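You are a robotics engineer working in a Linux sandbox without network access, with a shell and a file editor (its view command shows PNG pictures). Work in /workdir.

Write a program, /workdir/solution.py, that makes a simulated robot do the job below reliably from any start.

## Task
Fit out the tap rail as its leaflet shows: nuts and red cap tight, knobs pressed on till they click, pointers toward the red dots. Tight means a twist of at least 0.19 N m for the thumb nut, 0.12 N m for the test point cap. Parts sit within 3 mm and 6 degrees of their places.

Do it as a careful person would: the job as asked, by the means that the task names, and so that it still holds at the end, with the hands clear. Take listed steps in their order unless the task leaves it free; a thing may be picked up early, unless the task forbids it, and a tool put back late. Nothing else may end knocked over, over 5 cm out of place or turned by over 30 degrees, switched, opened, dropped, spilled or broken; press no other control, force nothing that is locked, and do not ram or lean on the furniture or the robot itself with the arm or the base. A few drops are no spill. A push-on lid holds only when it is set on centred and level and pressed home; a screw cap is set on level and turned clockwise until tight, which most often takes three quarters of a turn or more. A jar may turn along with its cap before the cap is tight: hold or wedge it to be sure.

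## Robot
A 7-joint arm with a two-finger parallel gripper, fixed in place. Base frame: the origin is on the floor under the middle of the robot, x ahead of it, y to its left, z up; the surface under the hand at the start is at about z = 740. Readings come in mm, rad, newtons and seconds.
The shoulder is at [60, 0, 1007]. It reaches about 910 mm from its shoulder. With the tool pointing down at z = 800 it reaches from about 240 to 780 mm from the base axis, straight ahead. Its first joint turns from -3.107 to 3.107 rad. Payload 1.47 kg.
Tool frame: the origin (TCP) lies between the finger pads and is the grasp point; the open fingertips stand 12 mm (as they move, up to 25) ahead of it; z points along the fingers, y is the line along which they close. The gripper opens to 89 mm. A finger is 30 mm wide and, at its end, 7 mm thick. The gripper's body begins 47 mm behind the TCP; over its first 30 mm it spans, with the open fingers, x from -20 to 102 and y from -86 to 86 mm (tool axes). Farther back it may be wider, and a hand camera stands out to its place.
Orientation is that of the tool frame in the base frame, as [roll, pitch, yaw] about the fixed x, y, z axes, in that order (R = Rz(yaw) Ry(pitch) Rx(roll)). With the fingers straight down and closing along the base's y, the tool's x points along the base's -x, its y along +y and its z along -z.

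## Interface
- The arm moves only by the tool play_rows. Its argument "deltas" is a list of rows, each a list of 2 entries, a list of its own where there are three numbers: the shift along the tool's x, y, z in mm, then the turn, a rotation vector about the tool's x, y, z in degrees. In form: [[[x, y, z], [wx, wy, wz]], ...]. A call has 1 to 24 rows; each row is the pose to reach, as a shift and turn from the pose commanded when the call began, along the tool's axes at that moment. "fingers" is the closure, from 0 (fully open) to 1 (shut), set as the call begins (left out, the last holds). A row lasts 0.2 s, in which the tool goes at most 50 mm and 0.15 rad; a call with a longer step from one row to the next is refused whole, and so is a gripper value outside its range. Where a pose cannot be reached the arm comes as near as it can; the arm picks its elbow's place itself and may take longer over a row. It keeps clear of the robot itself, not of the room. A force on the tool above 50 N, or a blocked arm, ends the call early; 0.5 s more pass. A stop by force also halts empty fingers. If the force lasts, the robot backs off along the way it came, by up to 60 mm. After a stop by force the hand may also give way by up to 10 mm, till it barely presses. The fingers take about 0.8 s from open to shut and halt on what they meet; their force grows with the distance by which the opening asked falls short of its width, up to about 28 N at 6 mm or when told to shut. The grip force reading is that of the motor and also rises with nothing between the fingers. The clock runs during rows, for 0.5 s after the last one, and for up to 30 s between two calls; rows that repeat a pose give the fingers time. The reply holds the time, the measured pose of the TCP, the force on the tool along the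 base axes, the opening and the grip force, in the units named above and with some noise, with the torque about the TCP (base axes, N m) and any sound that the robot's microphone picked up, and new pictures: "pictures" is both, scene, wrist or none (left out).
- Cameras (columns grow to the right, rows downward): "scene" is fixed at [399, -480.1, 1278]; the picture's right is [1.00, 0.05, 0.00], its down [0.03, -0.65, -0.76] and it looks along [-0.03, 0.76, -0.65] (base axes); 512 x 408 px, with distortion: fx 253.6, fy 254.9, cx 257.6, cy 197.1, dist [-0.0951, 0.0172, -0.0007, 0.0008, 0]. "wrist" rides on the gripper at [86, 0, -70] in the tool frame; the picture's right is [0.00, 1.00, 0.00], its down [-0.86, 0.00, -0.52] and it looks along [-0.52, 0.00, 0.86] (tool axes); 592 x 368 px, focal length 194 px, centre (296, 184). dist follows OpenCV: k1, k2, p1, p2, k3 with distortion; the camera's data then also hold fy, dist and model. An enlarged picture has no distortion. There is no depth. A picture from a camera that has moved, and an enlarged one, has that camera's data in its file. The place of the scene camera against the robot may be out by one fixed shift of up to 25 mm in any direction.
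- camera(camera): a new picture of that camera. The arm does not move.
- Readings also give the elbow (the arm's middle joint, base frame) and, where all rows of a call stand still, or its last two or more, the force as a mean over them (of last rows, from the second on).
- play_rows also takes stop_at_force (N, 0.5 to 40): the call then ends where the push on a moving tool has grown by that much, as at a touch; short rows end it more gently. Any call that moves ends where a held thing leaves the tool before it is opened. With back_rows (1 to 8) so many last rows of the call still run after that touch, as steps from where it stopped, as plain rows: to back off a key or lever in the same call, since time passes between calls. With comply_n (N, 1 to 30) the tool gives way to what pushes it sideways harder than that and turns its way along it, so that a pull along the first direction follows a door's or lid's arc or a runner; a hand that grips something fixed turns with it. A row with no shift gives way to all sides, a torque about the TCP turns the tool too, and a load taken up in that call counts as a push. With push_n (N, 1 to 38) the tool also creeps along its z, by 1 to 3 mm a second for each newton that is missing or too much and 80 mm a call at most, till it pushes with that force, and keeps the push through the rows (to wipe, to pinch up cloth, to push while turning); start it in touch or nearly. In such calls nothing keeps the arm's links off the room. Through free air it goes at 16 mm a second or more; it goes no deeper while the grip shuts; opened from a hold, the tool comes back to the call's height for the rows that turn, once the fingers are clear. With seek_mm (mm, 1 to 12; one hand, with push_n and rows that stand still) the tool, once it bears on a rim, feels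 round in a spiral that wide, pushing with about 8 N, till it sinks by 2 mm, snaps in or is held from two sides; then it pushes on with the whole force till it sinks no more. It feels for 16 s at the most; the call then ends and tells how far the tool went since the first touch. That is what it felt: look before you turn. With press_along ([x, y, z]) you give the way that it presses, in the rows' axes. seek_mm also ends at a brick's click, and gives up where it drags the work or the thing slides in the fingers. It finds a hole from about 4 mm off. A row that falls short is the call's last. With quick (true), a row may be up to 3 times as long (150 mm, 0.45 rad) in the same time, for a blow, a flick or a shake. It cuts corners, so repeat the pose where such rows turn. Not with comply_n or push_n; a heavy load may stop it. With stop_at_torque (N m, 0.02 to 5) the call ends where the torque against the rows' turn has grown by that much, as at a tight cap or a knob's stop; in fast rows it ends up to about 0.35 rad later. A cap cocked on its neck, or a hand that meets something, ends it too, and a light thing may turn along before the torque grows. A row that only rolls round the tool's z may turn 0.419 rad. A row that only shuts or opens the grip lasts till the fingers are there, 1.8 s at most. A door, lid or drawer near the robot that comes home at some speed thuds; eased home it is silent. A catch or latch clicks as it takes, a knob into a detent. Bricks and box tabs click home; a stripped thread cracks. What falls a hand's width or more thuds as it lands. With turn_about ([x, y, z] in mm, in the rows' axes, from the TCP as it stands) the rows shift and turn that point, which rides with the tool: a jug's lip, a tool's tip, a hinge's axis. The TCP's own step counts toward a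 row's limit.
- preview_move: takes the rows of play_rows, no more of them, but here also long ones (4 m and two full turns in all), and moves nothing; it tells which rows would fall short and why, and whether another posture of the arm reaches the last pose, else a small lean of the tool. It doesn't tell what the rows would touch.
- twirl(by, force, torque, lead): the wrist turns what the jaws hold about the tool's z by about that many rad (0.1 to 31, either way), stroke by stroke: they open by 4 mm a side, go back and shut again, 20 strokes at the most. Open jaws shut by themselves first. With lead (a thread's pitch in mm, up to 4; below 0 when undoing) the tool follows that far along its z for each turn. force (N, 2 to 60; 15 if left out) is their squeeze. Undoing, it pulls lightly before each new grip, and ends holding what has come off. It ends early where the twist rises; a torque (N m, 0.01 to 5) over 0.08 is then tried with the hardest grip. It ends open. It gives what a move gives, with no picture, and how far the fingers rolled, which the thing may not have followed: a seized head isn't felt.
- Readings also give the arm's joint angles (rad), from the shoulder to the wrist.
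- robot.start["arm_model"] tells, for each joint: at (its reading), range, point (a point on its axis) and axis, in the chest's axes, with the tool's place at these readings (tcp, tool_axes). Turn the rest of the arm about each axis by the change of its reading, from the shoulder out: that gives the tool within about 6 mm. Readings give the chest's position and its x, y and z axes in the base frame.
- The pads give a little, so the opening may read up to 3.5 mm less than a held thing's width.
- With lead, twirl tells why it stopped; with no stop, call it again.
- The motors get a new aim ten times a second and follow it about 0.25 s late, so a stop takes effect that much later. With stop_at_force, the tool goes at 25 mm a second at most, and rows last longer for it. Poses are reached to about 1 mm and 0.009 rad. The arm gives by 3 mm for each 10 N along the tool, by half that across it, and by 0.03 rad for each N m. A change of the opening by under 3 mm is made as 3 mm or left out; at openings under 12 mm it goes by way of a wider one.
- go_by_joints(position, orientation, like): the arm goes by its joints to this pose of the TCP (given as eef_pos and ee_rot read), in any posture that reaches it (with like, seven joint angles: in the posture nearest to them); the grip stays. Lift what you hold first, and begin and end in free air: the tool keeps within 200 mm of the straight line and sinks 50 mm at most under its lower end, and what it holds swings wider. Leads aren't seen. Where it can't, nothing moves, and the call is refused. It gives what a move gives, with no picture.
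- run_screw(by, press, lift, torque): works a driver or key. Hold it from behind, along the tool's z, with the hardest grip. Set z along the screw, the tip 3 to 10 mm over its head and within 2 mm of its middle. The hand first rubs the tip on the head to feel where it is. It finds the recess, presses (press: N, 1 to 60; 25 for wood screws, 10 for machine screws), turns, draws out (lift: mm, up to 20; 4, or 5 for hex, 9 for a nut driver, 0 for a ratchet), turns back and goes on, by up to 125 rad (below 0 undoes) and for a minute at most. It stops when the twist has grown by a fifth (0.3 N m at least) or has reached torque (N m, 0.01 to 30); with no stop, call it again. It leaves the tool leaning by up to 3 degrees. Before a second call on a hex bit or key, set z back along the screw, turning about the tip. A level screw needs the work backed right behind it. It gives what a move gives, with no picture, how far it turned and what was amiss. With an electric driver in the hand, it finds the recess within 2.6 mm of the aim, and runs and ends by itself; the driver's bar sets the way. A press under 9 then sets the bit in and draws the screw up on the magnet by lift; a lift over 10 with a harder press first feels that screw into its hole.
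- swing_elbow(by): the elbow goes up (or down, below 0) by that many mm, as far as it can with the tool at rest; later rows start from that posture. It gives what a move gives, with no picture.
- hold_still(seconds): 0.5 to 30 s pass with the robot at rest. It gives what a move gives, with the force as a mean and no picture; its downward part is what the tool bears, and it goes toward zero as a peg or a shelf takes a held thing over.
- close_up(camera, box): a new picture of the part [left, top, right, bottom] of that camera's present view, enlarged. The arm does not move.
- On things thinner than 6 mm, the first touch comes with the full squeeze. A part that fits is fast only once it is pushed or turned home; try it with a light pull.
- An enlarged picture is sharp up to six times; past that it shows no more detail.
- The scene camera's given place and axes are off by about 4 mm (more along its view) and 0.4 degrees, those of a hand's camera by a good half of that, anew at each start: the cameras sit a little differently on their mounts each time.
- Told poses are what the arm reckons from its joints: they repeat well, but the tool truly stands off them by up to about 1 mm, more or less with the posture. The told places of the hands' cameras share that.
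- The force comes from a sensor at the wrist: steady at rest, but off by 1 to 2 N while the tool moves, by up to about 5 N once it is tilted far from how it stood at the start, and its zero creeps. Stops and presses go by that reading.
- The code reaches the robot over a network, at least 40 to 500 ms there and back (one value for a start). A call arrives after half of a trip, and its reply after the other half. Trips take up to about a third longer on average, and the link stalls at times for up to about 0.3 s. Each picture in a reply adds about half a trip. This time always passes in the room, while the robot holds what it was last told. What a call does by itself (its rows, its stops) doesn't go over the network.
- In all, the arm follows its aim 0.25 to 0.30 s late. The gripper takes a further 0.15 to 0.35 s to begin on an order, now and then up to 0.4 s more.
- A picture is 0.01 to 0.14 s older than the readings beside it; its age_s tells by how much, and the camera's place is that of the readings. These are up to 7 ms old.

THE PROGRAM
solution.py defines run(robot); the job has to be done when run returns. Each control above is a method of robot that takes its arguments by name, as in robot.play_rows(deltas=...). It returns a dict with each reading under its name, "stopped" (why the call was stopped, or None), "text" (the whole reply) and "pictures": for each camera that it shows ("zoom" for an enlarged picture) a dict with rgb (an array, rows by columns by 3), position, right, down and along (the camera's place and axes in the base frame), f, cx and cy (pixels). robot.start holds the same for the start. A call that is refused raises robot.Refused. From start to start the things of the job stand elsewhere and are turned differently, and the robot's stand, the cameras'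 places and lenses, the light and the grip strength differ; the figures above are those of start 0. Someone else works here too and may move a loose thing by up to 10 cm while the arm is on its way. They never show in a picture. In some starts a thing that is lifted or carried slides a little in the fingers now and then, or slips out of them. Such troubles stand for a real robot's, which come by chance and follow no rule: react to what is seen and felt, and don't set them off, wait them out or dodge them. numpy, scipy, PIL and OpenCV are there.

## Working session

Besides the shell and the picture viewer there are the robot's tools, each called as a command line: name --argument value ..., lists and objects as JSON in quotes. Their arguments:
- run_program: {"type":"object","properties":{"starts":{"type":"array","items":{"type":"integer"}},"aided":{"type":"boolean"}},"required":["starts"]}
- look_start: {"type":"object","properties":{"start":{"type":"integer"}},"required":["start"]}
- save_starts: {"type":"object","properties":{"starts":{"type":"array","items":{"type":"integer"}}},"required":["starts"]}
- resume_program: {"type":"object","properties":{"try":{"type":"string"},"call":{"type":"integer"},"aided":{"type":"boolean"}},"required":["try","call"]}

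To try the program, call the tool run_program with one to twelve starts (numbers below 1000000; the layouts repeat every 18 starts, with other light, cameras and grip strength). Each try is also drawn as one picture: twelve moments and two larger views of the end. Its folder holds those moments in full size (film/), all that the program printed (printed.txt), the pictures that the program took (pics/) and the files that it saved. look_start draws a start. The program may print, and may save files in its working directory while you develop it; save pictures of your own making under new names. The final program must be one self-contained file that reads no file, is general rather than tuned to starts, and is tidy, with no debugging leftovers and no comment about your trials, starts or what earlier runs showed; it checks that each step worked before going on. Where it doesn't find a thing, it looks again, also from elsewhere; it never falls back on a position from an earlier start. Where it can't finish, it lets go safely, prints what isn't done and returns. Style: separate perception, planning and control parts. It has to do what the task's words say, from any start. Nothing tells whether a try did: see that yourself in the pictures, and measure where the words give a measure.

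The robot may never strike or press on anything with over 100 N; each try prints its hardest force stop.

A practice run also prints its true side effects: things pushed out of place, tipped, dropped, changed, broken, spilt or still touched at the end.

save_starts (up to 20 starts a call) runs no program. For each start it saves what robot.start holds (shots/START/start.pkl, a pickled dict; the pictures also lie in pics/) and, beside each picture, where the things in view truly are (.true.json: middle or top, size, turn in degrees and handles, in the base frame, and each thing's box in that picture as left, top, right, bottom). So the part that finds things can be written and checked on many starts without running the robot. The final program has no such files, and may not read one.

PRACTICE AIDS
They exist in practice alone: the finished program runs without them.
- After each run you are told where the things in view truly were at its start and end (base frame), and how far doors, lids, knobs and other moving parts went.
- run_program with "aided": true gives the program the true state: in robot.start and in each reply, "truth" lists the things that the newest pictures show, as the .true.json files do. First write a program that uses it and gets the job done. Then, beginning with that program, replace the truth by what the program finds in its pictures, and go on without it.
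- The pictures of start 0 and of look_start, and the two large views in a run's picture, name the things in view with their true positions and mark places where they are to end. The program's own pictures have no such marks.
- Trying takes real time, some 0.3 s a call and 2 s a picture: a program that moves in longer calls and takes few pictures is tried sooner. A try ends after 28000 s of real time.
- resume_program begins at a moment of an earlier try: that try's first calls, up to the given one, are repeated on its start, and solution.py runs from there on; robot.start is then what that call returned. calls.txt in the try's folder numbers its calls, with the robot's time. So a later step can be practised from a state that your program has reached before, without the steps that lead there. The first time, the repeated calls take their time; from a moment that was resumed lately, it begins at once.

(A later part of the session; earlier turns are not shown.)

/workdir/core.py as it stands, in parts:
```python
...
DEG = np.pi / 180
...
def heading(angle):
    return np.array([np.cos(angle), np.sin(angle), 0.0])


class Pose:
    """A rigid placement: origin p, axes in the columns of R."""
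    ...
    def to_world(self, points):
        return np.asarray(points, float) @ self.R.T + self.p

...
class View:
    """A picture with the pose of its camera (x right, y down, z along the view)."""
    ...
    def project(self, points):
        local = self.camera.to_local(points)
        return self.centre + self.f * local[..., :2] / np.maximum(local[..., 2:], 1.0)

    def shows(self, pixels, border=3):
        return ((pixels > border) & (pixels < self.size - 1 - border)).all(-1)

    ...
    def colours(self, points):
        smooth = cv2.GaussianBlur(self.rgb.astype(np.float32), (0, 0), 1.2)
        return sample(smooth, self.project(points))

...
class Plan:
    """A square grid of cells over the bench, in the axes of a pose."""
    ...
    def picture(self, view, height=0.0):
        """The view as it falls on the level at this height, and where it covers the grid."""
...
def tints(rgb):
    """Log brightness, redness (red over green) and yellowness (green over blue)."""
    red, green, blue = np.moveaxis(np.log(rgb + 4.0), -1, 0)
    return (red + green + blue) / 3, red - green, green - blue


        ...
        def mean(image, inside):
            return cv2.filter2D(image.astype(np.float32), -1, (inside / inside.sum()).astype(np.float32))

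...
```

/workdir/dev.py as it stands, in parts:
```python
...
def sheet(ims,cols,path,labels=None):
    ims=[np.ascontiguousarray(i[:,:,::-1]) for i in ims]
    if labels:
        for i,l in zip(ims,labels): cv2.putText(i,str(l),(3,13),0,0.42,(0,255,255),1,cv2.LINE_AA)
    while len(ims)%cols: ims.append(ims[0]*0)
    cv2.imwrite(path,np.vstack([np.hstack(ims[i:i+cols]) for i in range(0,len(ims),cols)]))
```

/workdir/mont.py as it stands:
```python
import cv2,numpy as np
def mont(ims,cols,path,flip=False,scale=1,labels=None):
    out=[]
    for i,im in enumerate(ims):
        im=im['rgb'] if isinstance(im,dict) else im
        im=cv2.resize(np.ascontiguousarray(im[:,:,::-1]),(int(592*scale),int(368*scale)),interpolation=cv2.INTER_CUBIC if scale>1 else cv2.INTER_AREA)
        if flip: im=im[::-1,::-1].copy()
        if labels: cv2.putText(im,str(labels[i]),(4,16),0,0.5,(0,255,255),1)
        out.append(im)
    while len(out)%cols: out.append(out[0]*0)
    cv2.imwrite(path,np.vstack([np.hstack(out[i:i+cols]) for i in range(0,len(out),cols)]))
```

```bash
cd /workdir && cat src/30_arm_model.py src/40_arm.py; cat mkcore py dev.py; diff <(cat core.py) solution.py
```

```text
# =============================================================================
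# Planning
# =============================================================================

FULL_GAP = 88.8
CAMERA_IN_TOOL = np.array([86.0, 0.0, -70.0])


def tool_down(yaw, lean=0.0):
    """Tool axes with the camera toward yaw; a positive lean points the fingers that way too."""
    x = heading(yaw)
    return np.c_[x, np.cross(-UP, x), -UP] @ turn([0, lean, 0])


def tip_ahead(gap):
    """How far the fingertips stand ahead of the TCP; they swing on an arc."""
    return np.sqrt(53.0 ** 2 - ((gap - 19) / 2) ** 2) - 27.8


def hand_boxes(gap):
    """The hand as boxes (x from, x to, |y| from, |y| to, z of the front face) that reach back."""
    half, tip = gap / 2, tip_ahead(gap)
    elbow_y, elbow_z = np.interp(gap, [0, 22, 62, 89], [53, 63, 79, 87]), np.interp(
        gap, [0, 22, 40, 62, 89], [-37, -42, -47, -55, -66])
    boxes = [(-16, 16, half, half + 7, tip), (-9, 9, half, half + 14, tip - 9),
             (-15, 15, half - 2, half + 17, tip - 39), (-22, 32, 0, 51, -47), (-38, 38, 0, 51, -105),
             (-57, 0, 0, 18, -79), (72, 112, 0, 15, -65), (0, 80, 0, 12, -86), (-70, 70, 0, 70, -160)]
    for share in np.arange(6) / 6:
        boxes.append((-8, 8, half, half + 18 + (share + 1 / 6) * (elbow_y - half - 18),
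                      tip - 43 + share * (elbow_z - tip + 43)))
    return np.array(boxes, float)


def hand_clearance(points, tool, gap):
    """Least distance from the hand to these points, below zero where one lies inside it."""
    x, y, z = tool.to_local(points).T
    near = (abs(x) < 170) & (abs(y) < 150)
    if not near.any():
        return 60.0
    x, y, z = x[near, None], abs(y[near, None]), z[near, None]
    x0, x1, y0, y1, front = hand_boxes(gap).T
    outside = np.stack([np.maximum(x0 - x, x - x1), np.maximum(np.where(y0 > 0, y0 - y, -99), y - y1), z - front])
    distance = np.linalg.norm(np.maximum(outside, 0), axis=0) + np.minimum(outside.max(0), 0)
    return min(60.0, distance.min())


def finger_screen(gap):
    """The fingers as a shape, to tell what they hide from the camera."""
    half, tip = gap / 2, tip_ahead(gap)
    solids = []
    for side in (-1, 1):
        for x, thick, back, front in ((16, 7, 40, 0), (9, 14, 45, 9), (15, 18, 70, 39)):
            y0, y1 = sorted((side * (half + 1), side * (half + thick)))
            solids.append(box(-x, x, y0, y1, tip - back, tip - front))
    return Shape(solids)


class Kinematics:
    """The arm as the robot describes it, kept in one upright posture."""

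    EASY = np.array([(-2.9, 2.9), (-0.55, 1.9), (-1, 1), (0.62, 2.9), (-2.9, 2.9), (0.2, 2.9), (-2.9, 2.9)])

    def __init__(self, start):
        model = start["arm_model"]
        chest = Pose(start["chest position"], np.transpose(start["chest axes"]))
        self.rest = np.array(model["at"])
        self.points = chest.to_world(model["point"])
        self.axes = unit(np.array(model["axis"]) @ chest.R.T)
        self.tool = tool_pose(start)
        self.shoulder = self.points[0]

    def bearing(self, point):
        return np.arctan2(*(point - self.shoulder)[1::-1])

    def radius(self, point):
        return np.hypot(*(point - self.shoulder)[:2])

    def forward(self, joints):
        """The tool's pose and its Jacobian."""
        link, points, axes = Pose(), [], []
        for point, axis, angle in zip(self.points, self.axes, joints - self.rest):
            points.append(link.to_world(point))
            axes.append(link.R @ axis)
            spin = turn(axis * angle)
            link = link @ Pose(point - spin @ point, spin)
        tool = link @ self.tool
        return tool, np.vstack([np.cross(axes, tool.p - np.array(points)).T, np.transpose(axes)])

    def solve(self, goal):
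        """Joint angles for a tool pose, or None where it is out of comfortable reach."""
        wrist = goal.p - 247 * goal.R[:, 2]
        if np.linalg.norm(wrist - self.shoulder) > 740:
            return None
        bearing = self.bearing(wrist)
        joints = np.array([bearing, 0.3, 0, 1.5, 0, 1.3, wrap(bearing - goal.yaw)])
        for _ in range(25):
            tool, jacobian = self.forward(joints)
            error = np.r_[(goal.p - tool.p) / 300, cv2.Rodrigues(goal.R @ tool.R.T)[0].ravel()]
            if abs(error).max() < 5e-4:
                joints[6] = wrap(joints[6])
                return joints if ((joints > self.EASY[:, 0]) & (joints < self.EASY[:, 1])).all() else None
            jacobian[:3] /= 300
            jacobian[:, 2] = 0
            step = jacobian.T @ np.linalg.solve(jacobian @ jacobian.T + 1e-4 * np.eye(6), error)
            joints = joints + step * min(1, 0.5 / abs(step).max())
        return None

    def sweep(self, start, start_joints, goal, goal_joints):
        """Tool poses for rows that go round the shoulder and keep the wrist off its stop."""
        swing = wrap(self.bearing(goal.p) - self.bearing(start.p))
        roll = swing - (goal_joints[6] - start_joints[6])
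        roll += wrap(goal.yaw - start.yaw - roll)
        lean = rotvec_of(turn(-UP * roll) @ goal.R @ start.R.T)
        count = int(max(abs(swing) * 750 + np.linalg.norm(goal.p - start.p), 350 * (abs(roll) + np.linalg.norm(lean))) / 45) + 1
        poses = []
        for share in np.arange(1, count + 1) / count:
            radius = (1 - share) * self.radius(start.p) + share * self.radius(goal.p)
            point = self.shoulder + radius * heading(self.bearing(start.p) + share * swing)
            point[2] = (1 - share) * start.p[2] + share * goal.p[2]
            poses.append(Pose(point, turn(UP * roll * share) @ turn(lean * share) @ start.R))
        return poses


def tool_pose(reading):
    return Pose(reading["eef_pos"], Rotation.from_euler("xyz", reading["ee_rot"]).as_matrix())


def viewpoint(target, axes, distance, sight):
    """The tool pose that puts the target this far from the camera, at the angle sight from the tool's z."""
    line = np.array([-np.sin(sight), 0, np.cos(sight)])
    return Pose(target - axes @ (CAMERA_IN_TOOL + distance * line), axes)


# =============================================================================
# Control
# =============================================================================


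class Setback(Exception):
    """A step did not work; it may be tried again."""


class Arm:
    """Moves the robot and keeps track of its readings."""

    GIVE = np.array([0.15, 0.15, 0.3])

    def __init__(self, robot):
        self.robot = robot
        self.kinematics = Kinematics(robot.start)
        self.aim = tool_pose(robot.start)
        self.tare = np.zeros(3)
        self.closure = 1 - robot.start["finger_gap"] / FULL_GAP
        self.take(robot.start)

    def take(self, reading):
        """Notes a reading and keeps the commanded pose in step with it."""
        self.reading, self.pose = reading, tool_pose(reading)
        self.gap, self.joints = reading["finger_gap"], np.array(reading["joint angles"])
        self.force = np.array(reading.get("mean force") or reading["ft_force"], float) - self.tare
        load = self.force if np.linalg.norm(self.force) > 2.5 else np.zeros(3)
        unloaded = self.pose.p - self.pose.R @ (self.GIVE * (self.pose.R.T @ load))
        askew = np.clip(rotvec_of(self.aim.R @ self.pose.R.T), -0.006, 0.006)
        self.aim = Pose(unloaded + np.clip(self.aim.p - unloaded, -0.7, 0.7), turn(askew) @ self.pose.R)
        return reading

    def play(self, poses, **options):
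        """Runs through these tool poses, one a row."""
        rows = []
        for pose in poses:
            move = self.aim.inverse() @ pose
            rows.append([move.p.tolist(), np.degrees(rotvec_of(move.R)).tolist()])
        reading = self.robot.play_rows(deltas=rows, **options)
        self.aim = poses[-1]
        return self.take(reading)

    def line(self, goal, step=40.0, **options):
        """Goes straight to a pose, step mm a row.  Returns why it was stopped, or None."""
        start = self.aim
        spin = rotvec_of(goal.R @ start.R.T)
        count = max(1, int(np.ceil(max(np.linalg.norm(goal.p - start.p) / step, np.linalg.norm(spin) / 0.13))))
        poses = [Pose(start.p + share * (goal.p - start.p), turn(share * spin) @ start.R)
                 for share in np.arange(1, count + 1) / count]
        return self.follow(poses, **options)

    def follow(self, poses, **options):
        for first in range(0, len(poses), 24):
            stopped = self.play(poses[first:first + 24], **options)["stopped"]
            if stopped:
                return stopped
        return None

    def swing(self, goal):
        """Goes to a pose by the joints, through free air."""
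        joints = self.kinematics.solve(goal)
        if joints is None:
            raise Setback("a pose is out of reach")
        try:
            reading = self.robot.go_by_joints(position=goal.p.tolist(), like=joints.tolist(),
                                              orientation=Rotation.from_matrix(goal.R).as_euler("xyz").tolist())
        except self.robot.Refused:
            return self.follow(self.kinematics.sweep(self.aim, self.joints, goal, joints))
        self.aim = goal
        return self.take(reading)["stopped"]

    def rest(self, rows=3, **options):
        return self.play([self.aim] * rows, **options)

    def zero_force(self):
        self.rest()
        self.tare = self.tare + self.force
        self.force = np.zeros(3)

    def set_gap(self, gap):
        self.closure = float(np.clip(1 - gap / FULL_GAP, 0, 1))
        self.rest(1, fingers=self.closure)


class HandCamera:
    """Takes pictures with the wrist camera."""

    def __init__(self, robot, arm):
        self.robot, self.arm = robot, arm
        self.whole = View(robot.start["pictures"]["wrist"])
        self.mount = arm.pose.inverse() @ self.whole.told
        self.mount_error = Pose()

    def look(self, target, zoom):
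        """A picture enlarged about a point; it carries the tool's pose and opening."""
        local = (self.arm.pose @ self.mount @ self.mount_error).to_local(target)
        middle = self.whole.centre + self.whole.f * local[:2] / max(local[2], 1.0)
        size = self.whole.size / np.clip(zoom, 1, 6)
        corner = np.clip(middle - size / 2, 0, self.whole.size - size)
        if zoom <= 1:
            picture = self.robot.camera(camera="wrist")["pictures"]["wrist"]
        else:
            picture = self.robot.close_up(camera="wrist", box=np.r_[corner, corner + size].tolist())["pictures"]["zoom"]
        view = View(picture, self.mount_error)
        view.tool, view.gap = view.told @ self.mount.inverse(), self.arm.gap
        return view


#!/bin/bash
cd /workdir; cat src/[0-4]*.py > core.py
#!/bin/bash
PYTHONPATH=/workdir:$PYTHONPATH exec python3 "$@"
import pickle,cv2,numpy as np
np.set_printoptions(precision=2,suppress=True,linewidth=170)
from mont import mont
def overlay(view,shape,pose,screen=None,crop=True,col=(0,255,0),size=(592,368),outl=None):
    import core
    pts,px,n=core.outline_in(view,shape,pose,screen)
    if crop and len(px):
        lo,hi=px.min(0)-12,px.max(0)+12
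    else: lo,hi=np.zeros(2),view.size.astype(float)
    s=min(size[0]/(hi[0]-lo[0]),size[1]/(hi[1]-lo[1])); c=(lo+hi)/2
    M=np.array([[s,0,size[0]/2-s*c[0]],[0,s,size[1]/2-s*c[1]]])
    im=cv2.warpAffine(view.rgb,M,size,flags=cv2.INTER_CUBIC)
    im=(255*(im/255.)**0.75).astype(np.uint8)
    for q in px@M[:,:2].T+M[:,2]:
        cv2.circle(im,(int(q[0]*8),int(q[1]*8)),8,col,-1,cv2.LINE_AA,3)
    return im
def sheet(ims,cols,path,labels=None):
    ims=[np.ascontiguousarray(i[:,:,::-1]) for i in ims]
    if labels:
        for i,l in zip(ims,labels): cv2.putText(i,str(l),(3,13),0,0.42,(0,255,255),1,cv2.LINE_AA)
    while len(ims)%cols: ims.append(ims[0]*0)
    cv2.imwrite(path,np.vstack([np.hstack(ims[i:i+cols]) for i in range(0,len(ims),cols)]))
797a798,825
> import pickle
> def pack(v): return dict(rgb=v.rgb,position=v.told.p,right=v.told.R[:,0],down=v.told.R[:,1],along=v.told.R[:,2],f=v.f,cx=v.centre[0]+.5,cy=v.centre[1]+.5,tp=v.tool.p,tR=v.tool.R,gap=v.gap)
> def run(robot):
>     arm=Arm(robot); cam=HandCamera(robot,arm); K=arm.kinematics; S={}
>     g=guess_rails(View(robot.start['pictures']['scene']),740)[0]
>     yaw=g.yaw+np.pi/2
>     if np.cos(yaw-K.bearing(g.p))<0: yaw+=np.pi
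>     arm.swing(viewpoint(g.p,tool_down(yaw,18*DEG),350,18*DEG))
>     v=cam.look(g.p,1.6); S['rail']=pack(v)
>     sc,rail=fit_rail(v,g); V=[]
>     for i,(yw,lean,d,sight,x) in enumerate(((0,0,170,10,0),(0,-20,170,30,0),(60,0,140,30,-35),(130,0,150,25,-35),(90,25,200,20,35),(-60,0,140,30,35),(-130,0,150,25,35),(-90,-20,200,25,-35))):
>         P=rail.to_world([x,0,50])
>         T=viewpoint(P,tool_down(rail.yaw+np.pi/2+yw*DEG,lean*DEG),d,sight*DEG)
>         T.p[2]=max(T.p[2],740+165)
>         if K.solve(T) is None: print('no cal',i); continue
>         arm.swing(T); V.append(cam.look(P,2.6)); S[f'cal{i}']=pack(V[-1])
>     err,rail,mis=calibrate(V,rail); cam.mount_error=err
>     print('rail',round(sc,2),np.round(rail.p,1),round(rail.yaw/DEG,2),'err',np.round(err.p,2),np.round(rotvec_of(err.R)*100,2),round(mis,2))
>     S['railpose']=(rail.p,rail.R); S['err']=(err.p,err.R)
>     for j,y in enumerate((85,-150)):
>         for i,x in enumerate((-290,0,290)[::1-2*j]):
>             P=rail.to_world([x,y,0])
>             for lean in (18,10,26,0,34,-10,42):
>                 T=viewpoint(P,tool_down(rail.yaw+np.pi/2,lean*DEG),340,18*DEG)
>                 if K.solve(T) is not None: break
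>             else: print('no view',x,y); continue
>             arm.swing(T); S[f'sur{j}{i}']=pack(cam.look(P,1.8))
>     pickle.dump(S,open('store.pkl','wb'))
```

```bash
cd /workdir && ls runs/010_start0 tmp | head -80; cat shots/0/pics/000_scene.true.json | head -c 3000; cat mont.py
```

```text
runs/010_start0:
calls.txt
film
film.png
pics
printed.txt
solution.py
store.pkl

tmp:
a.png
b.png
ba.py
c.png
dims.py
dims2.py
g.py
h0.npy
leaf.png
o1.txt
sc0.png
sc1.png
t.py
tri.py
wr0.png
wr1.png
{"time_s": 0.0, "things": [{"name": "tap seal", "centre": [527.0, 81.0, 744.0], "size": [18.0, 18.0, 8.0], "yaw": 171.0, "tilt": 0, "foot_top_z": [740.0, 748.0], "box": [306, 205, 311, 210]}, {"name": "gas tap", "centre": [403.0, 159.0, 776.0], "size": [24.0, 54.0, 72.0], "yaw": 63.0, "tilt": 0, "foot_top_z": [740.0, 812.0], "box": [260, 174, 278, 195]}, {"name": "spark switch", "centre": [693.0, -119.0, 746.0], "size": [31.0, 26.0, 13.0], "yaw": -149.0, "tilt": 0, "foot_top_z": [740.0, 753.0], "box": [375, 255, 393, 271]}, {"name": "bezel", "centre": [475.0, -59.0, 744.0], "size": [37.0, 37.0, 8.0], "yaw": -173.0, "tilt": 0, "foot_top_z": [740.0, 748.0], "box": [288, 237, 302, 249]}, {"name": "tap seal", "centre": [475.0, 177.0, 744.0], "size": [18.0, 18.0, 8.0], "yaw": -173.0, "tilt": 0, "foot_top_z": [740.0, 748.0]}, {"name": "gas tap", "centre": [558.0, 278.0, 776.0], "size": [24.0, 54.0, 72.0], "yaw": -160.0, "tilt": 0, "foot_top_z": [740.0, 812.0], "box": [306, 152, 316, 172]}, {"name": "spark switch", "centre": [755.0, -149.0, 746.0], "size": [31.0, 26.0, 13.0], "yaw": -118.0, "tilt": 0, "foot_top_z": [740.0, 753.0], "box": [405, 265, 420, 283]}, {"name": "bezel", "centre": [507.0, 1.0, 744.0], "size": [37.0, 37.0, 8.0], "yaw": -18.0, "tilt": 0, "foot_top_z": [740.0, 748.0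], "box": [298, 221, 311, 232]}, {"name": "tap seal", "centre": [412.0, 267.0, 744.0], "size": [18.0, 18.0, 8.0], "yaw": 102.0, "tilt": 0, "foot_top_z": [740.0, 748.0]}, {"name": "gas tap", "centre": [702.0, 264.0, 776.0], "size": [24.0, 54.0, 72.0], "yaw": -140.0, "tilt": 0, "foot_top_z": [740.0, 812.0], "box": [345, 156, 359, 175]}, {"name": "spark switch", "centre": [407.0, 60.0, 746.0], "size": [31.0, 26.0, 13.0], "yaw": -143.0, "tilt": 0, "foot_top_z": [740.0, 753.0], "box": [262, 205, 277, 216]}, {"name": "bezel", "centre": [515.0, -194.0, 744.0], "size": [37.0, 37.0, 8.0], "yaw": -81.0, "tilt": 0, "foot_top_z": [740.0, 748.0], "box": [308, 282, 325, 299]}, {"name": "control panel", "centre": [713.0, 55.0, 745.0], "size": [270.0, 54.0, 11.0], "yaw": -88.0, "tilt": 0, "foot_top_z": [740.0, 751.0], "box": [351, 185, 399, 253]}, {"name": "control knob", "centre": [507.0, -288.0, 753.0], "size": [34.0, 34.0, 26.0], "yaw": 78.0, "tilt": 0, "foot_top_z": [740.0, 766.0], "box": [308, 320, 328, 342]}, {"name": "control knob", "centre": [704.0, -270.0, 753.0], "size": [34.0, 34.0, 26.0], "yaw": -100.0, "tilt": 0, "foot_top_z": [740.0, 766.0], "box": [401, 312, 424, 335]}, {"name": "control knob", "centre": [656.0, -211.0, 753.0], "size": [34.0, 34.0, 26.0], "yaw": -20.0, "tilt": 0, "foot_top_z": [740.0, 766.0], "box": [371, 286, 391, 306]}]}import cv2,numpy as np
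def mont(ims,cols,path,flip=False,scale=1,labels=None):
    out=[]
    for i,im in enumerate(ims):
        im=im['rgb'] if isinstance(im,dict) else im
        im=cv2.resize(np.ascontiguousarray(im[:,:,::-1]),(int(592*scale),int(368*scale)),interpolation=cv2.INTER_CUBIC if scale>1 else cv2.INTER_AREA)
        if flip: im=im[::-1,::-1].copy()
        if labels: cv2.putText(im,str(labels[i]),(4,16),0,0.5,(0,255,255),1)
        out.append(im)
    while len(out)%cols: out.append(out[0]*0)
    cv2.imwrite(path,np.vstack([np.hstack(out[i:i+cols]) for i in range(0,len(out),cols)]))
```

View /workdir/start0/pics/000_scene.png

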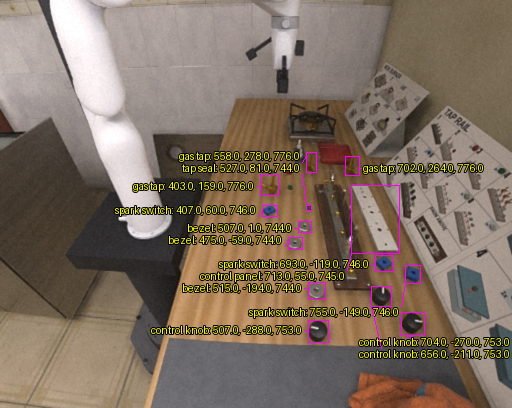

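```bash
cd /workdir && ./mkcore && cat > tmp/m.py <<'E'
from core import *
from dev import *
import sys,json
def load(s):
    S=pickle.load(open(f'runs/010_start{s}/store.pkl','rb'))
    err=Pose(*S['err']); rail=Pose(*S['railpose'])
    V=[View(S[k],err) for k in S if k.startswith('sur')]
    return S,rail,V
def truth(s):
    T=[]
    for f in ('scene','wrist'):
        T+=json.load(open(f'shots/{s}/pics/000_{f}.true.json'))['things']
    return T
if __name__=='__main__':
    s=int(sys.argv[1])
    S,rail,V=load(s)
    mont([v.rgb for v in V],2,'tmp/a.png')
E
./py tmp/m.py 12
```

```text
(no output)
```

View /workdir/tmp/a.png

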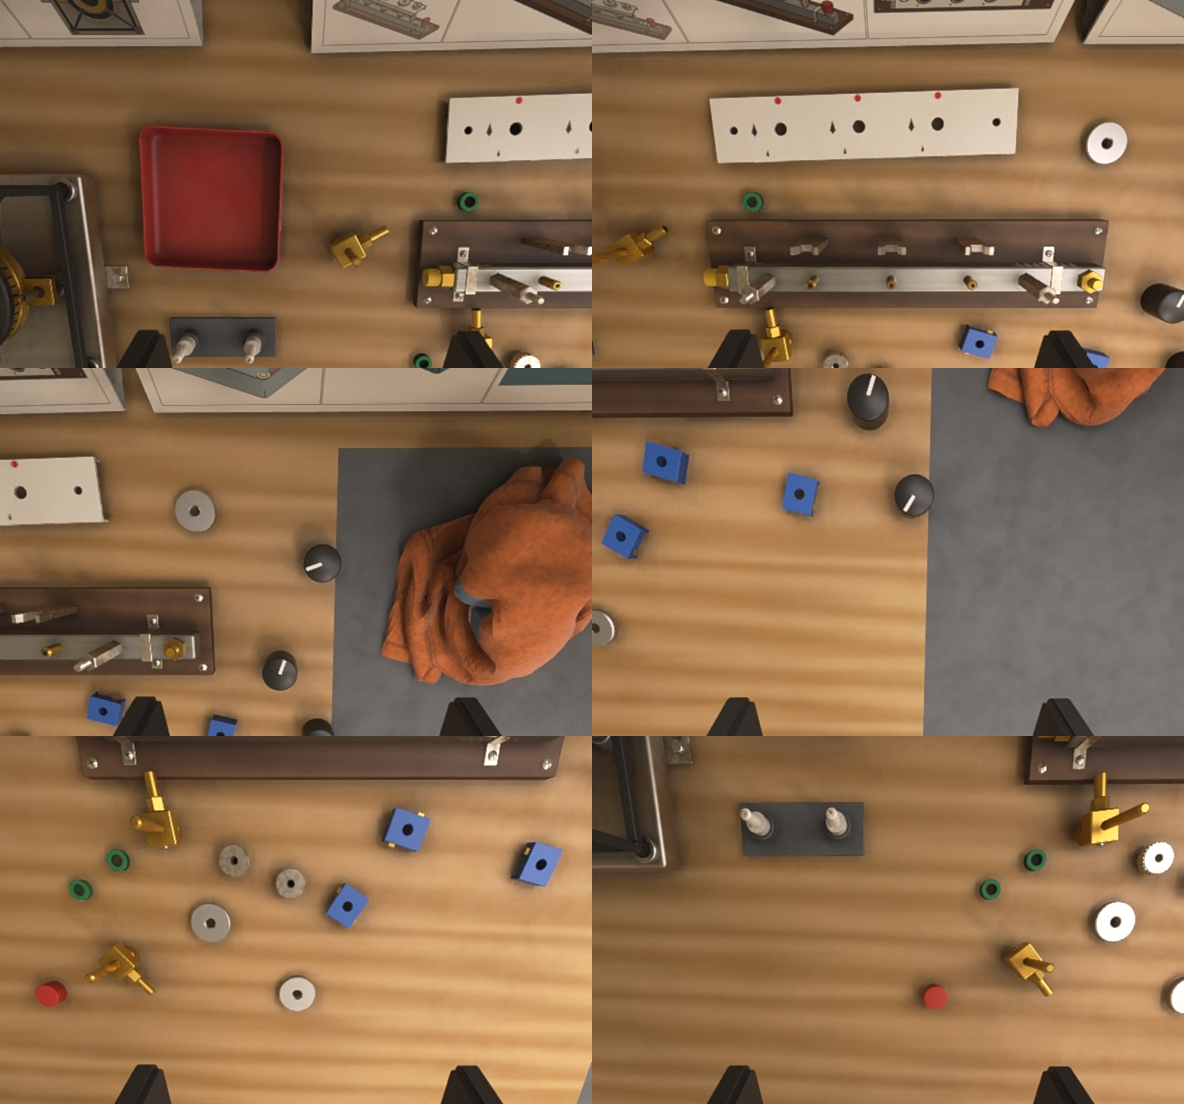

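```bash
cd /workdir && cat > tmp/c.py <<'E'
from tmp.m import *
H={'tap seal':(8,7),'gas tap':(25.5,8),'spark switch':(12.85,9),'bezel':(8,12),'control knob':(25,11),'control panel':(10.5,15),'test point cap':(15.2,6),'thumb nut':(14,9)}
for s in (0,2,4,11,12,14,15,17):
    S,rail,V=load(s); T=truth(s); out={}
    for v in V:
        plan=Plan(rail,(-500,500),(-350,300),3.0)
        rgb,cov=plan.picture(v); l,r,y=tints(rgb)
        wood=cov&(r>0.15)&(r<0.55)&(y>0.25)&(y<0.95)
        w=np.array([np.median(a[wood]) for a in (l,r,y)])
        out.setdefault('wood',[]).append(w); out.setdefault('woodsd',[]).append([np.std(a[wood]) for a in (l,r,y)])
        for t in T:
            if t['name'] not in H: continue
            h,rad=H[t['name']]; c=np.array([*t['centre'][:2],740+h])
            if t['name']=='gas tap': c=c-15*heading(t['yaw']*DEG+np.pi/2)
            P=c+rad*np.array([heading(a) for a in np.arange(12)*np.pi/6])
            px=v.project(P)
            if not v.shows(px,10).all() or px[:,1].max()>320: continue
            out.setdefault(t['name'],[]).append(np.median(np.array(tints(v.colours(P))),1)-w)
    print(s)
    for k,a in out.items():
        a=np.array(a); print('   %-15s'%k,a.min(0),a.max(0))
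E
./py tmp/c.py
```

```text
0
   wood            [4.6  0.22 0.33] [4.99 0.23 0.35]
   woodsd          [0.15 0.02 0.04] [0.27 0.11 0.09]
   gas tap         [-0.71  0.01  0.44] [0.07 0.07 0.6 ]
   spark switch    [-0.26 -0.68 -0.89] [ 0.16 -0.47 -0.78]
   control panel   [ 0.63 -0.2  -0.3 ] [ 0.63 -0.2  -0.3 ]
   control knob    [-0.6  -0.21 -0.37] [-0.21 -0.21 -0.33]
   bezel           [-0.19 -0.23 -0.35] [ 0.58 -0.17 -0.26]
   tap seal        [-0.59 -0.76 -0.01] [-0.29 -0.55  0.06]
2
   wood            [4.54 0.25 0.44] [4.93 0.28 0.47]
   woodsd          [0.2  0.02 0.06] [0.32 0.05 0.08]
   gas tap         [-0.47  0.04  0.5 ] [-0.14  0.08  0.67]
   tap seal        [-0.64 -0.79  0.03] [-0.31 -0.68  0.06]
   spark switch    [-0.17 -0.66 -0.87] [-0.01 -0.58 -0.81]
   control panel   [ 0.67 -0.21 -0.3 ] [ 0.67 -0.21 -0.3 ]
   control knob    [-0.93 -0.22 -0.38] [-0.21 -0.2  -0.34]
   bezel           [-0.07 -0.25 -0.42] [ 0.7  -0.17 -0.26]
   thumb nut       [-0.1  -0.27 -0.43] [ 0.78 -0.13 -0.18]
4
   wood            [4.59 0.22 0.44] [5.02 0.26 0.47]
   woodsd          [0.23 0.03 0.06] [0.32 0.07 0.08]
   tap seal        [-0.52 -0.85  0.03] [-0.27 -0.59  0.08]
   control panel   [ 0.61 -0.24 -0.35] [ 0.76 -0.21 -0.31]
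   spark switch    [-0.18 -0.69 -0.88] [ 0.18 -0.47 -0.75]
   control knob    [-0.66 -0.21 -0.36] [-0.27 -0.19 -0.34]
   bezel           [-0.17 -0.24 -0.46] [ 0.57 -0.14 -0.28]
   gas tap         [-0.66 -0.12  0.39] [0.32 0.1  0.61]
11
   wood            [4.51 0.28 0.44] [4.93 0.3  0.47]
   woodsd          [0.2  0.02 0.05] [0.32 0.05 0.08]
   tap seal        [-0.55 -0.78  0.01] [-0.22 -0.53  0.09]
   gas tap         [-0.68  0.03  0.49] [-0.19  0.1   0.66]
   spark switch    [-0.11 -0.66 -0.87] [ 0.31 -0.47 -0.77]
   control knob    [-0.83 -0.22 -0.36] [-0.22 -0.19 -0.31]
   bezel           [-0.16 -0.26 -0.43] [ 0.71 -0.16 -0.26]
   control panel   [ 0.51 -0.24 -0.36] [ 0.68 -0.21 -0.33]
12
   wood            [4.52 0.29 0.41] [4.9  0.29 0.42]
   woodsd          [0.21 0.02 0.05] [0.29 0.04 0.08]
   tap seal        [-0.62 -0.74 -0.04] [-0.24 -0.44  0.07]
   gas tap         [-0.66 -0.13  0.38] [0.39 0.1  0.65]
   bezel           [ 0.04 -0.29 -0.41] [ 0.81 -0.19 -0.29]
   control panel   [ 0.63 -0.2  -0.29] [ 0.63 -0.2  -0.29]
   control knob    [-0.65 -0.21 -0.37] [-0.34 -0.2  -0.34]
   spark switch    [-0.34 -0.72 -0.93] [ 0.1  -0.46 -0.77]
14
   wood            [4.41 0.23 0.4 ] [4.92 0.24 0.42]
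   woodsd          [0.21 0.02 0.05] [0.3  0.1  0.09]
   gas tap         [-0.68 -0.02  0.45] [0.23 0.08 0.61]
   spark switch    [-0.24 -0.68 -0.91] [ 0.2  -0.47 -0.76]
   bezel           [-0.18 -0.24 -0.4 ] [ 0.97 -0.18 -0.28]
   control panel   [ 0.65 -0.19 -0.27] [ 0.65 -0.19 -0.27]
   control knob    [-0.78 -0.22 -0.37] [-0.46 -0.2  -0.32]
   tap seal        [-0.47 -0.78  0.04] [-0.44 -0.64  0.05]
15
   wood            [4.46 0.23 0.35] [4.87 0.24 0.37]
   woodsd          [0.14 0.02 0.04] [0.27 0.1  0.09]
   gas tap         [-0.71  0.03  0.46] [-0.09  0.09  0.6 ]
   spark switch    [-0.15 -0.68 -0.87] [ 0.21 -0.45 -0.75]
   control panel   [ 0.68 -0.2  -0.3 ] [ 0.68 -0.2  -0.3 ]
   control knob    [-0.73 -0.21 -0.35] [-0.23 -0.2  -0.34]
   bezel           [-0.18 -0.23 -0.38] [ 0.77 -0.19 -0.29]
   tap seal        [-0.65 -0.73  0.01] [-0.53 -0.67  0.06]
17
   wood            [4.25 0.29 0.4 ] [4.63 0.3  0.42]
   woodsd          [0.2  0.02 0.06] [0.3  0.04 0.08]
   tap seal        [-0.54 -0.73 -0.01] [-0.32 -0.62  0.08]
   gas tap         [-0.67  0.01  0.46] [0.3  0.07 0.53]
   control panel   [ 0.66 -0.21 -0.32] [ 0.87 -0.19 -0.28]
   control knob    [-0.68 -0.21 -0.36] [-0.25 -0.19 -0.33]
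   spark switch    [-0.22 -0.66 -0.88] [-0.02 -0.55 -0.85]
   bezel           [-0.1  -0.25 -0.39] [ 0.9  -0.19 -0.3 ]
```

```bash
cd /workdir && cat > tmp/c2.py <<'E'
from tmp.m import *
ims=[]
for s in (0,11,14,17):
    S,rail,V=load(s)
    plan=Plan(rail,(-520,460),(-330,300),1.6)
    acc=np.zeros(plan.points.shape); W=np.zeros(plan.points.shape[:2])
    for v in V:
        rgb,cov=plan.picture(v)
        px=v.project(plan.points)
        cov&=px[...,1]<325
        w=cov/(1+np.linalg.norm(plan.points[...,:2]-v.camera.p[:2],axis=-1))
        b=w>W; acc[b]=rgb[b]; W[b]=w[b]
    ims.append(acc[::-1].astype(np.uint8))
sheet(ims,2,'tmp/a.png')
E
./py tmp/c2.py
```

```text
(no output)
```

View /workdir/tmp/a.png

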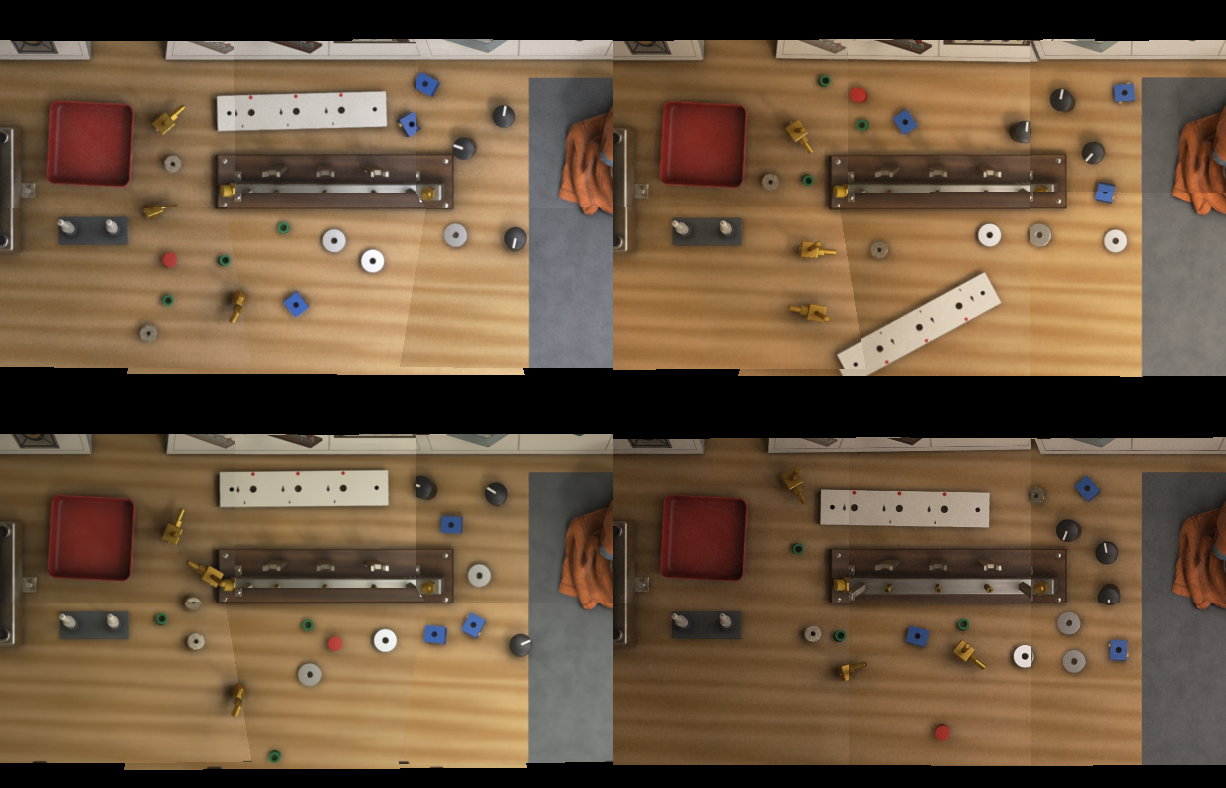

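```bash
cd /workdir && cat > tmp/c3.py <<'E'
from tmp.m import *
for s in (0,17):
    S,rail,V=load(s)
    pts={'tray':(-375,70,3),'cloth':(430,50,30),'board':(-30,40,10),'mat':(370,-120,0),'peg':(-370,-68,8),'leaf':(0,205,10),'wood':(100,-200,0),'cap':((-249,-114,15) if s==0 else (7,-241,15))}
    out={}
    for k,p in pts.items():
        for v in V:
            P=rail.to_world(p)+3*np.array([heading(a) for a in np.arange(12)*np.pi/6]); px=v.project(P)
            if v.shows(px,5).all() and px[:,1].max()<320: out.setdefault(k,[]).append(np.median(np.array(tints(v.colours(P))),1))
    w=np.mean(out['wood'],0)
    for k,a in out.items(): print(s,k,*(np.array(a)-w))
# leaflet slope from two-view
E
./py tmp/c3.py; cat runs/010_start0/calls.txt | head -30; cat > tmp/t.py <<'E'
import pickle
s=pickle.load(open('shots/0/start.pkl','rb'))
print(s.keys()); print(s['text'][:1500] if 'text' in s else '')
E
./py tmp/t.py
```

```text
0 tray [-0.8   0.73 -0.25]
0 cloth [-0.57 -0.3  -0.42]
0 board [-0.6  -0.02 -0.21] [-0.79  0.03 -0.14]
0 mat [-0.23 -0.24 -0.39]
0 peg [-0.88 -0.22 -0.32]
0 leaf [ 0.13 -0.18 -0.3 ]
0 wood [-0.06  0.01  0.03] [ 0.06 -0.01 -0.03]
0 cap [-0.58  0.76 -0.27]
17 tray [-0.85  0.74 -0.24]
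17 cloth [-0.67 -0.27 -0.41]
17 board [-0.52 -0.02 -0.22] [-0.69  0.04 -0.13]
17 mat [-0.15 -0.24 -0.4 ]
17 peg [-0.9  -0.23 -0.33]
17 leaf [-0.2  -0.13 -0.23]
17 wood [-0.05  0.01  0.03] [ 0.05 -0.01 -0.03]
17 cap [-0.39  0.8  -0.28]
1 4.7 s go_by_joints
2 5.1 s close_up
3 12.7 s go_by_joints
4 13.1 s close_up
5 15.5 s go_by_joints
6 15.9 s close_up
7 18.4 s go_by_joints
8 18.8 s close_up
9 21.5 s go_by_joints
10 21.9 s close_up
11 23.8 s go_by_joints
12 24.2 s close_up
13 29.1 s go_by_joints
14 29.5 s close_up
15 32.3 s go_by_joints
16 32.7 s close_up
17 35.2 s go_by_joints
18 35.6 s close_up
19 41.2 s go_by_joints
20 41.6 s close_up
21 44.4 s go_by_joints
22 44.8 s close_up
23 46.9 s go_by_joints
24 47.3 s close_up
25 50.2 s go_by_joints
26 50.6 s close_up
27 53.2 s go_by_joints
28 53.6 s close_up
29 56.9 s go_by_joints
30 57.3 s close_up
dict_keys(['stopped', 'text', 'time', 'eef_pos', 'ee_rot', 'ft_force', 'ft_torque', 'finger_gap', 'gripper_force', 'joint angles', 'elbow', 'chest position', 'chest axes', 'pictures', 'arm_model'])
time: 0.0
eef_pos: [436.1, 308.8, 1038.1]
ee_rot: [3.14, 0.002, 3.142]
ft_force: [0.0, 0.0, 0.0]
ft_torque: [0.0, 0.0, 0.0]
finger_gap: 88.8
gripper_force: 0.1
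joint angles: [0.649, 0.024, 0.038, 1.808, -0.002, 1.307, -2.454]
elbow: [106.1, 38.0, 1299.0]
chest position: [0.1, 0.1, 1006.9]
chest axes: [[1.0, 0.0, 0.0], [0.0, 1.0, 0.0], [0.0, 0.0, 1.0]]
```

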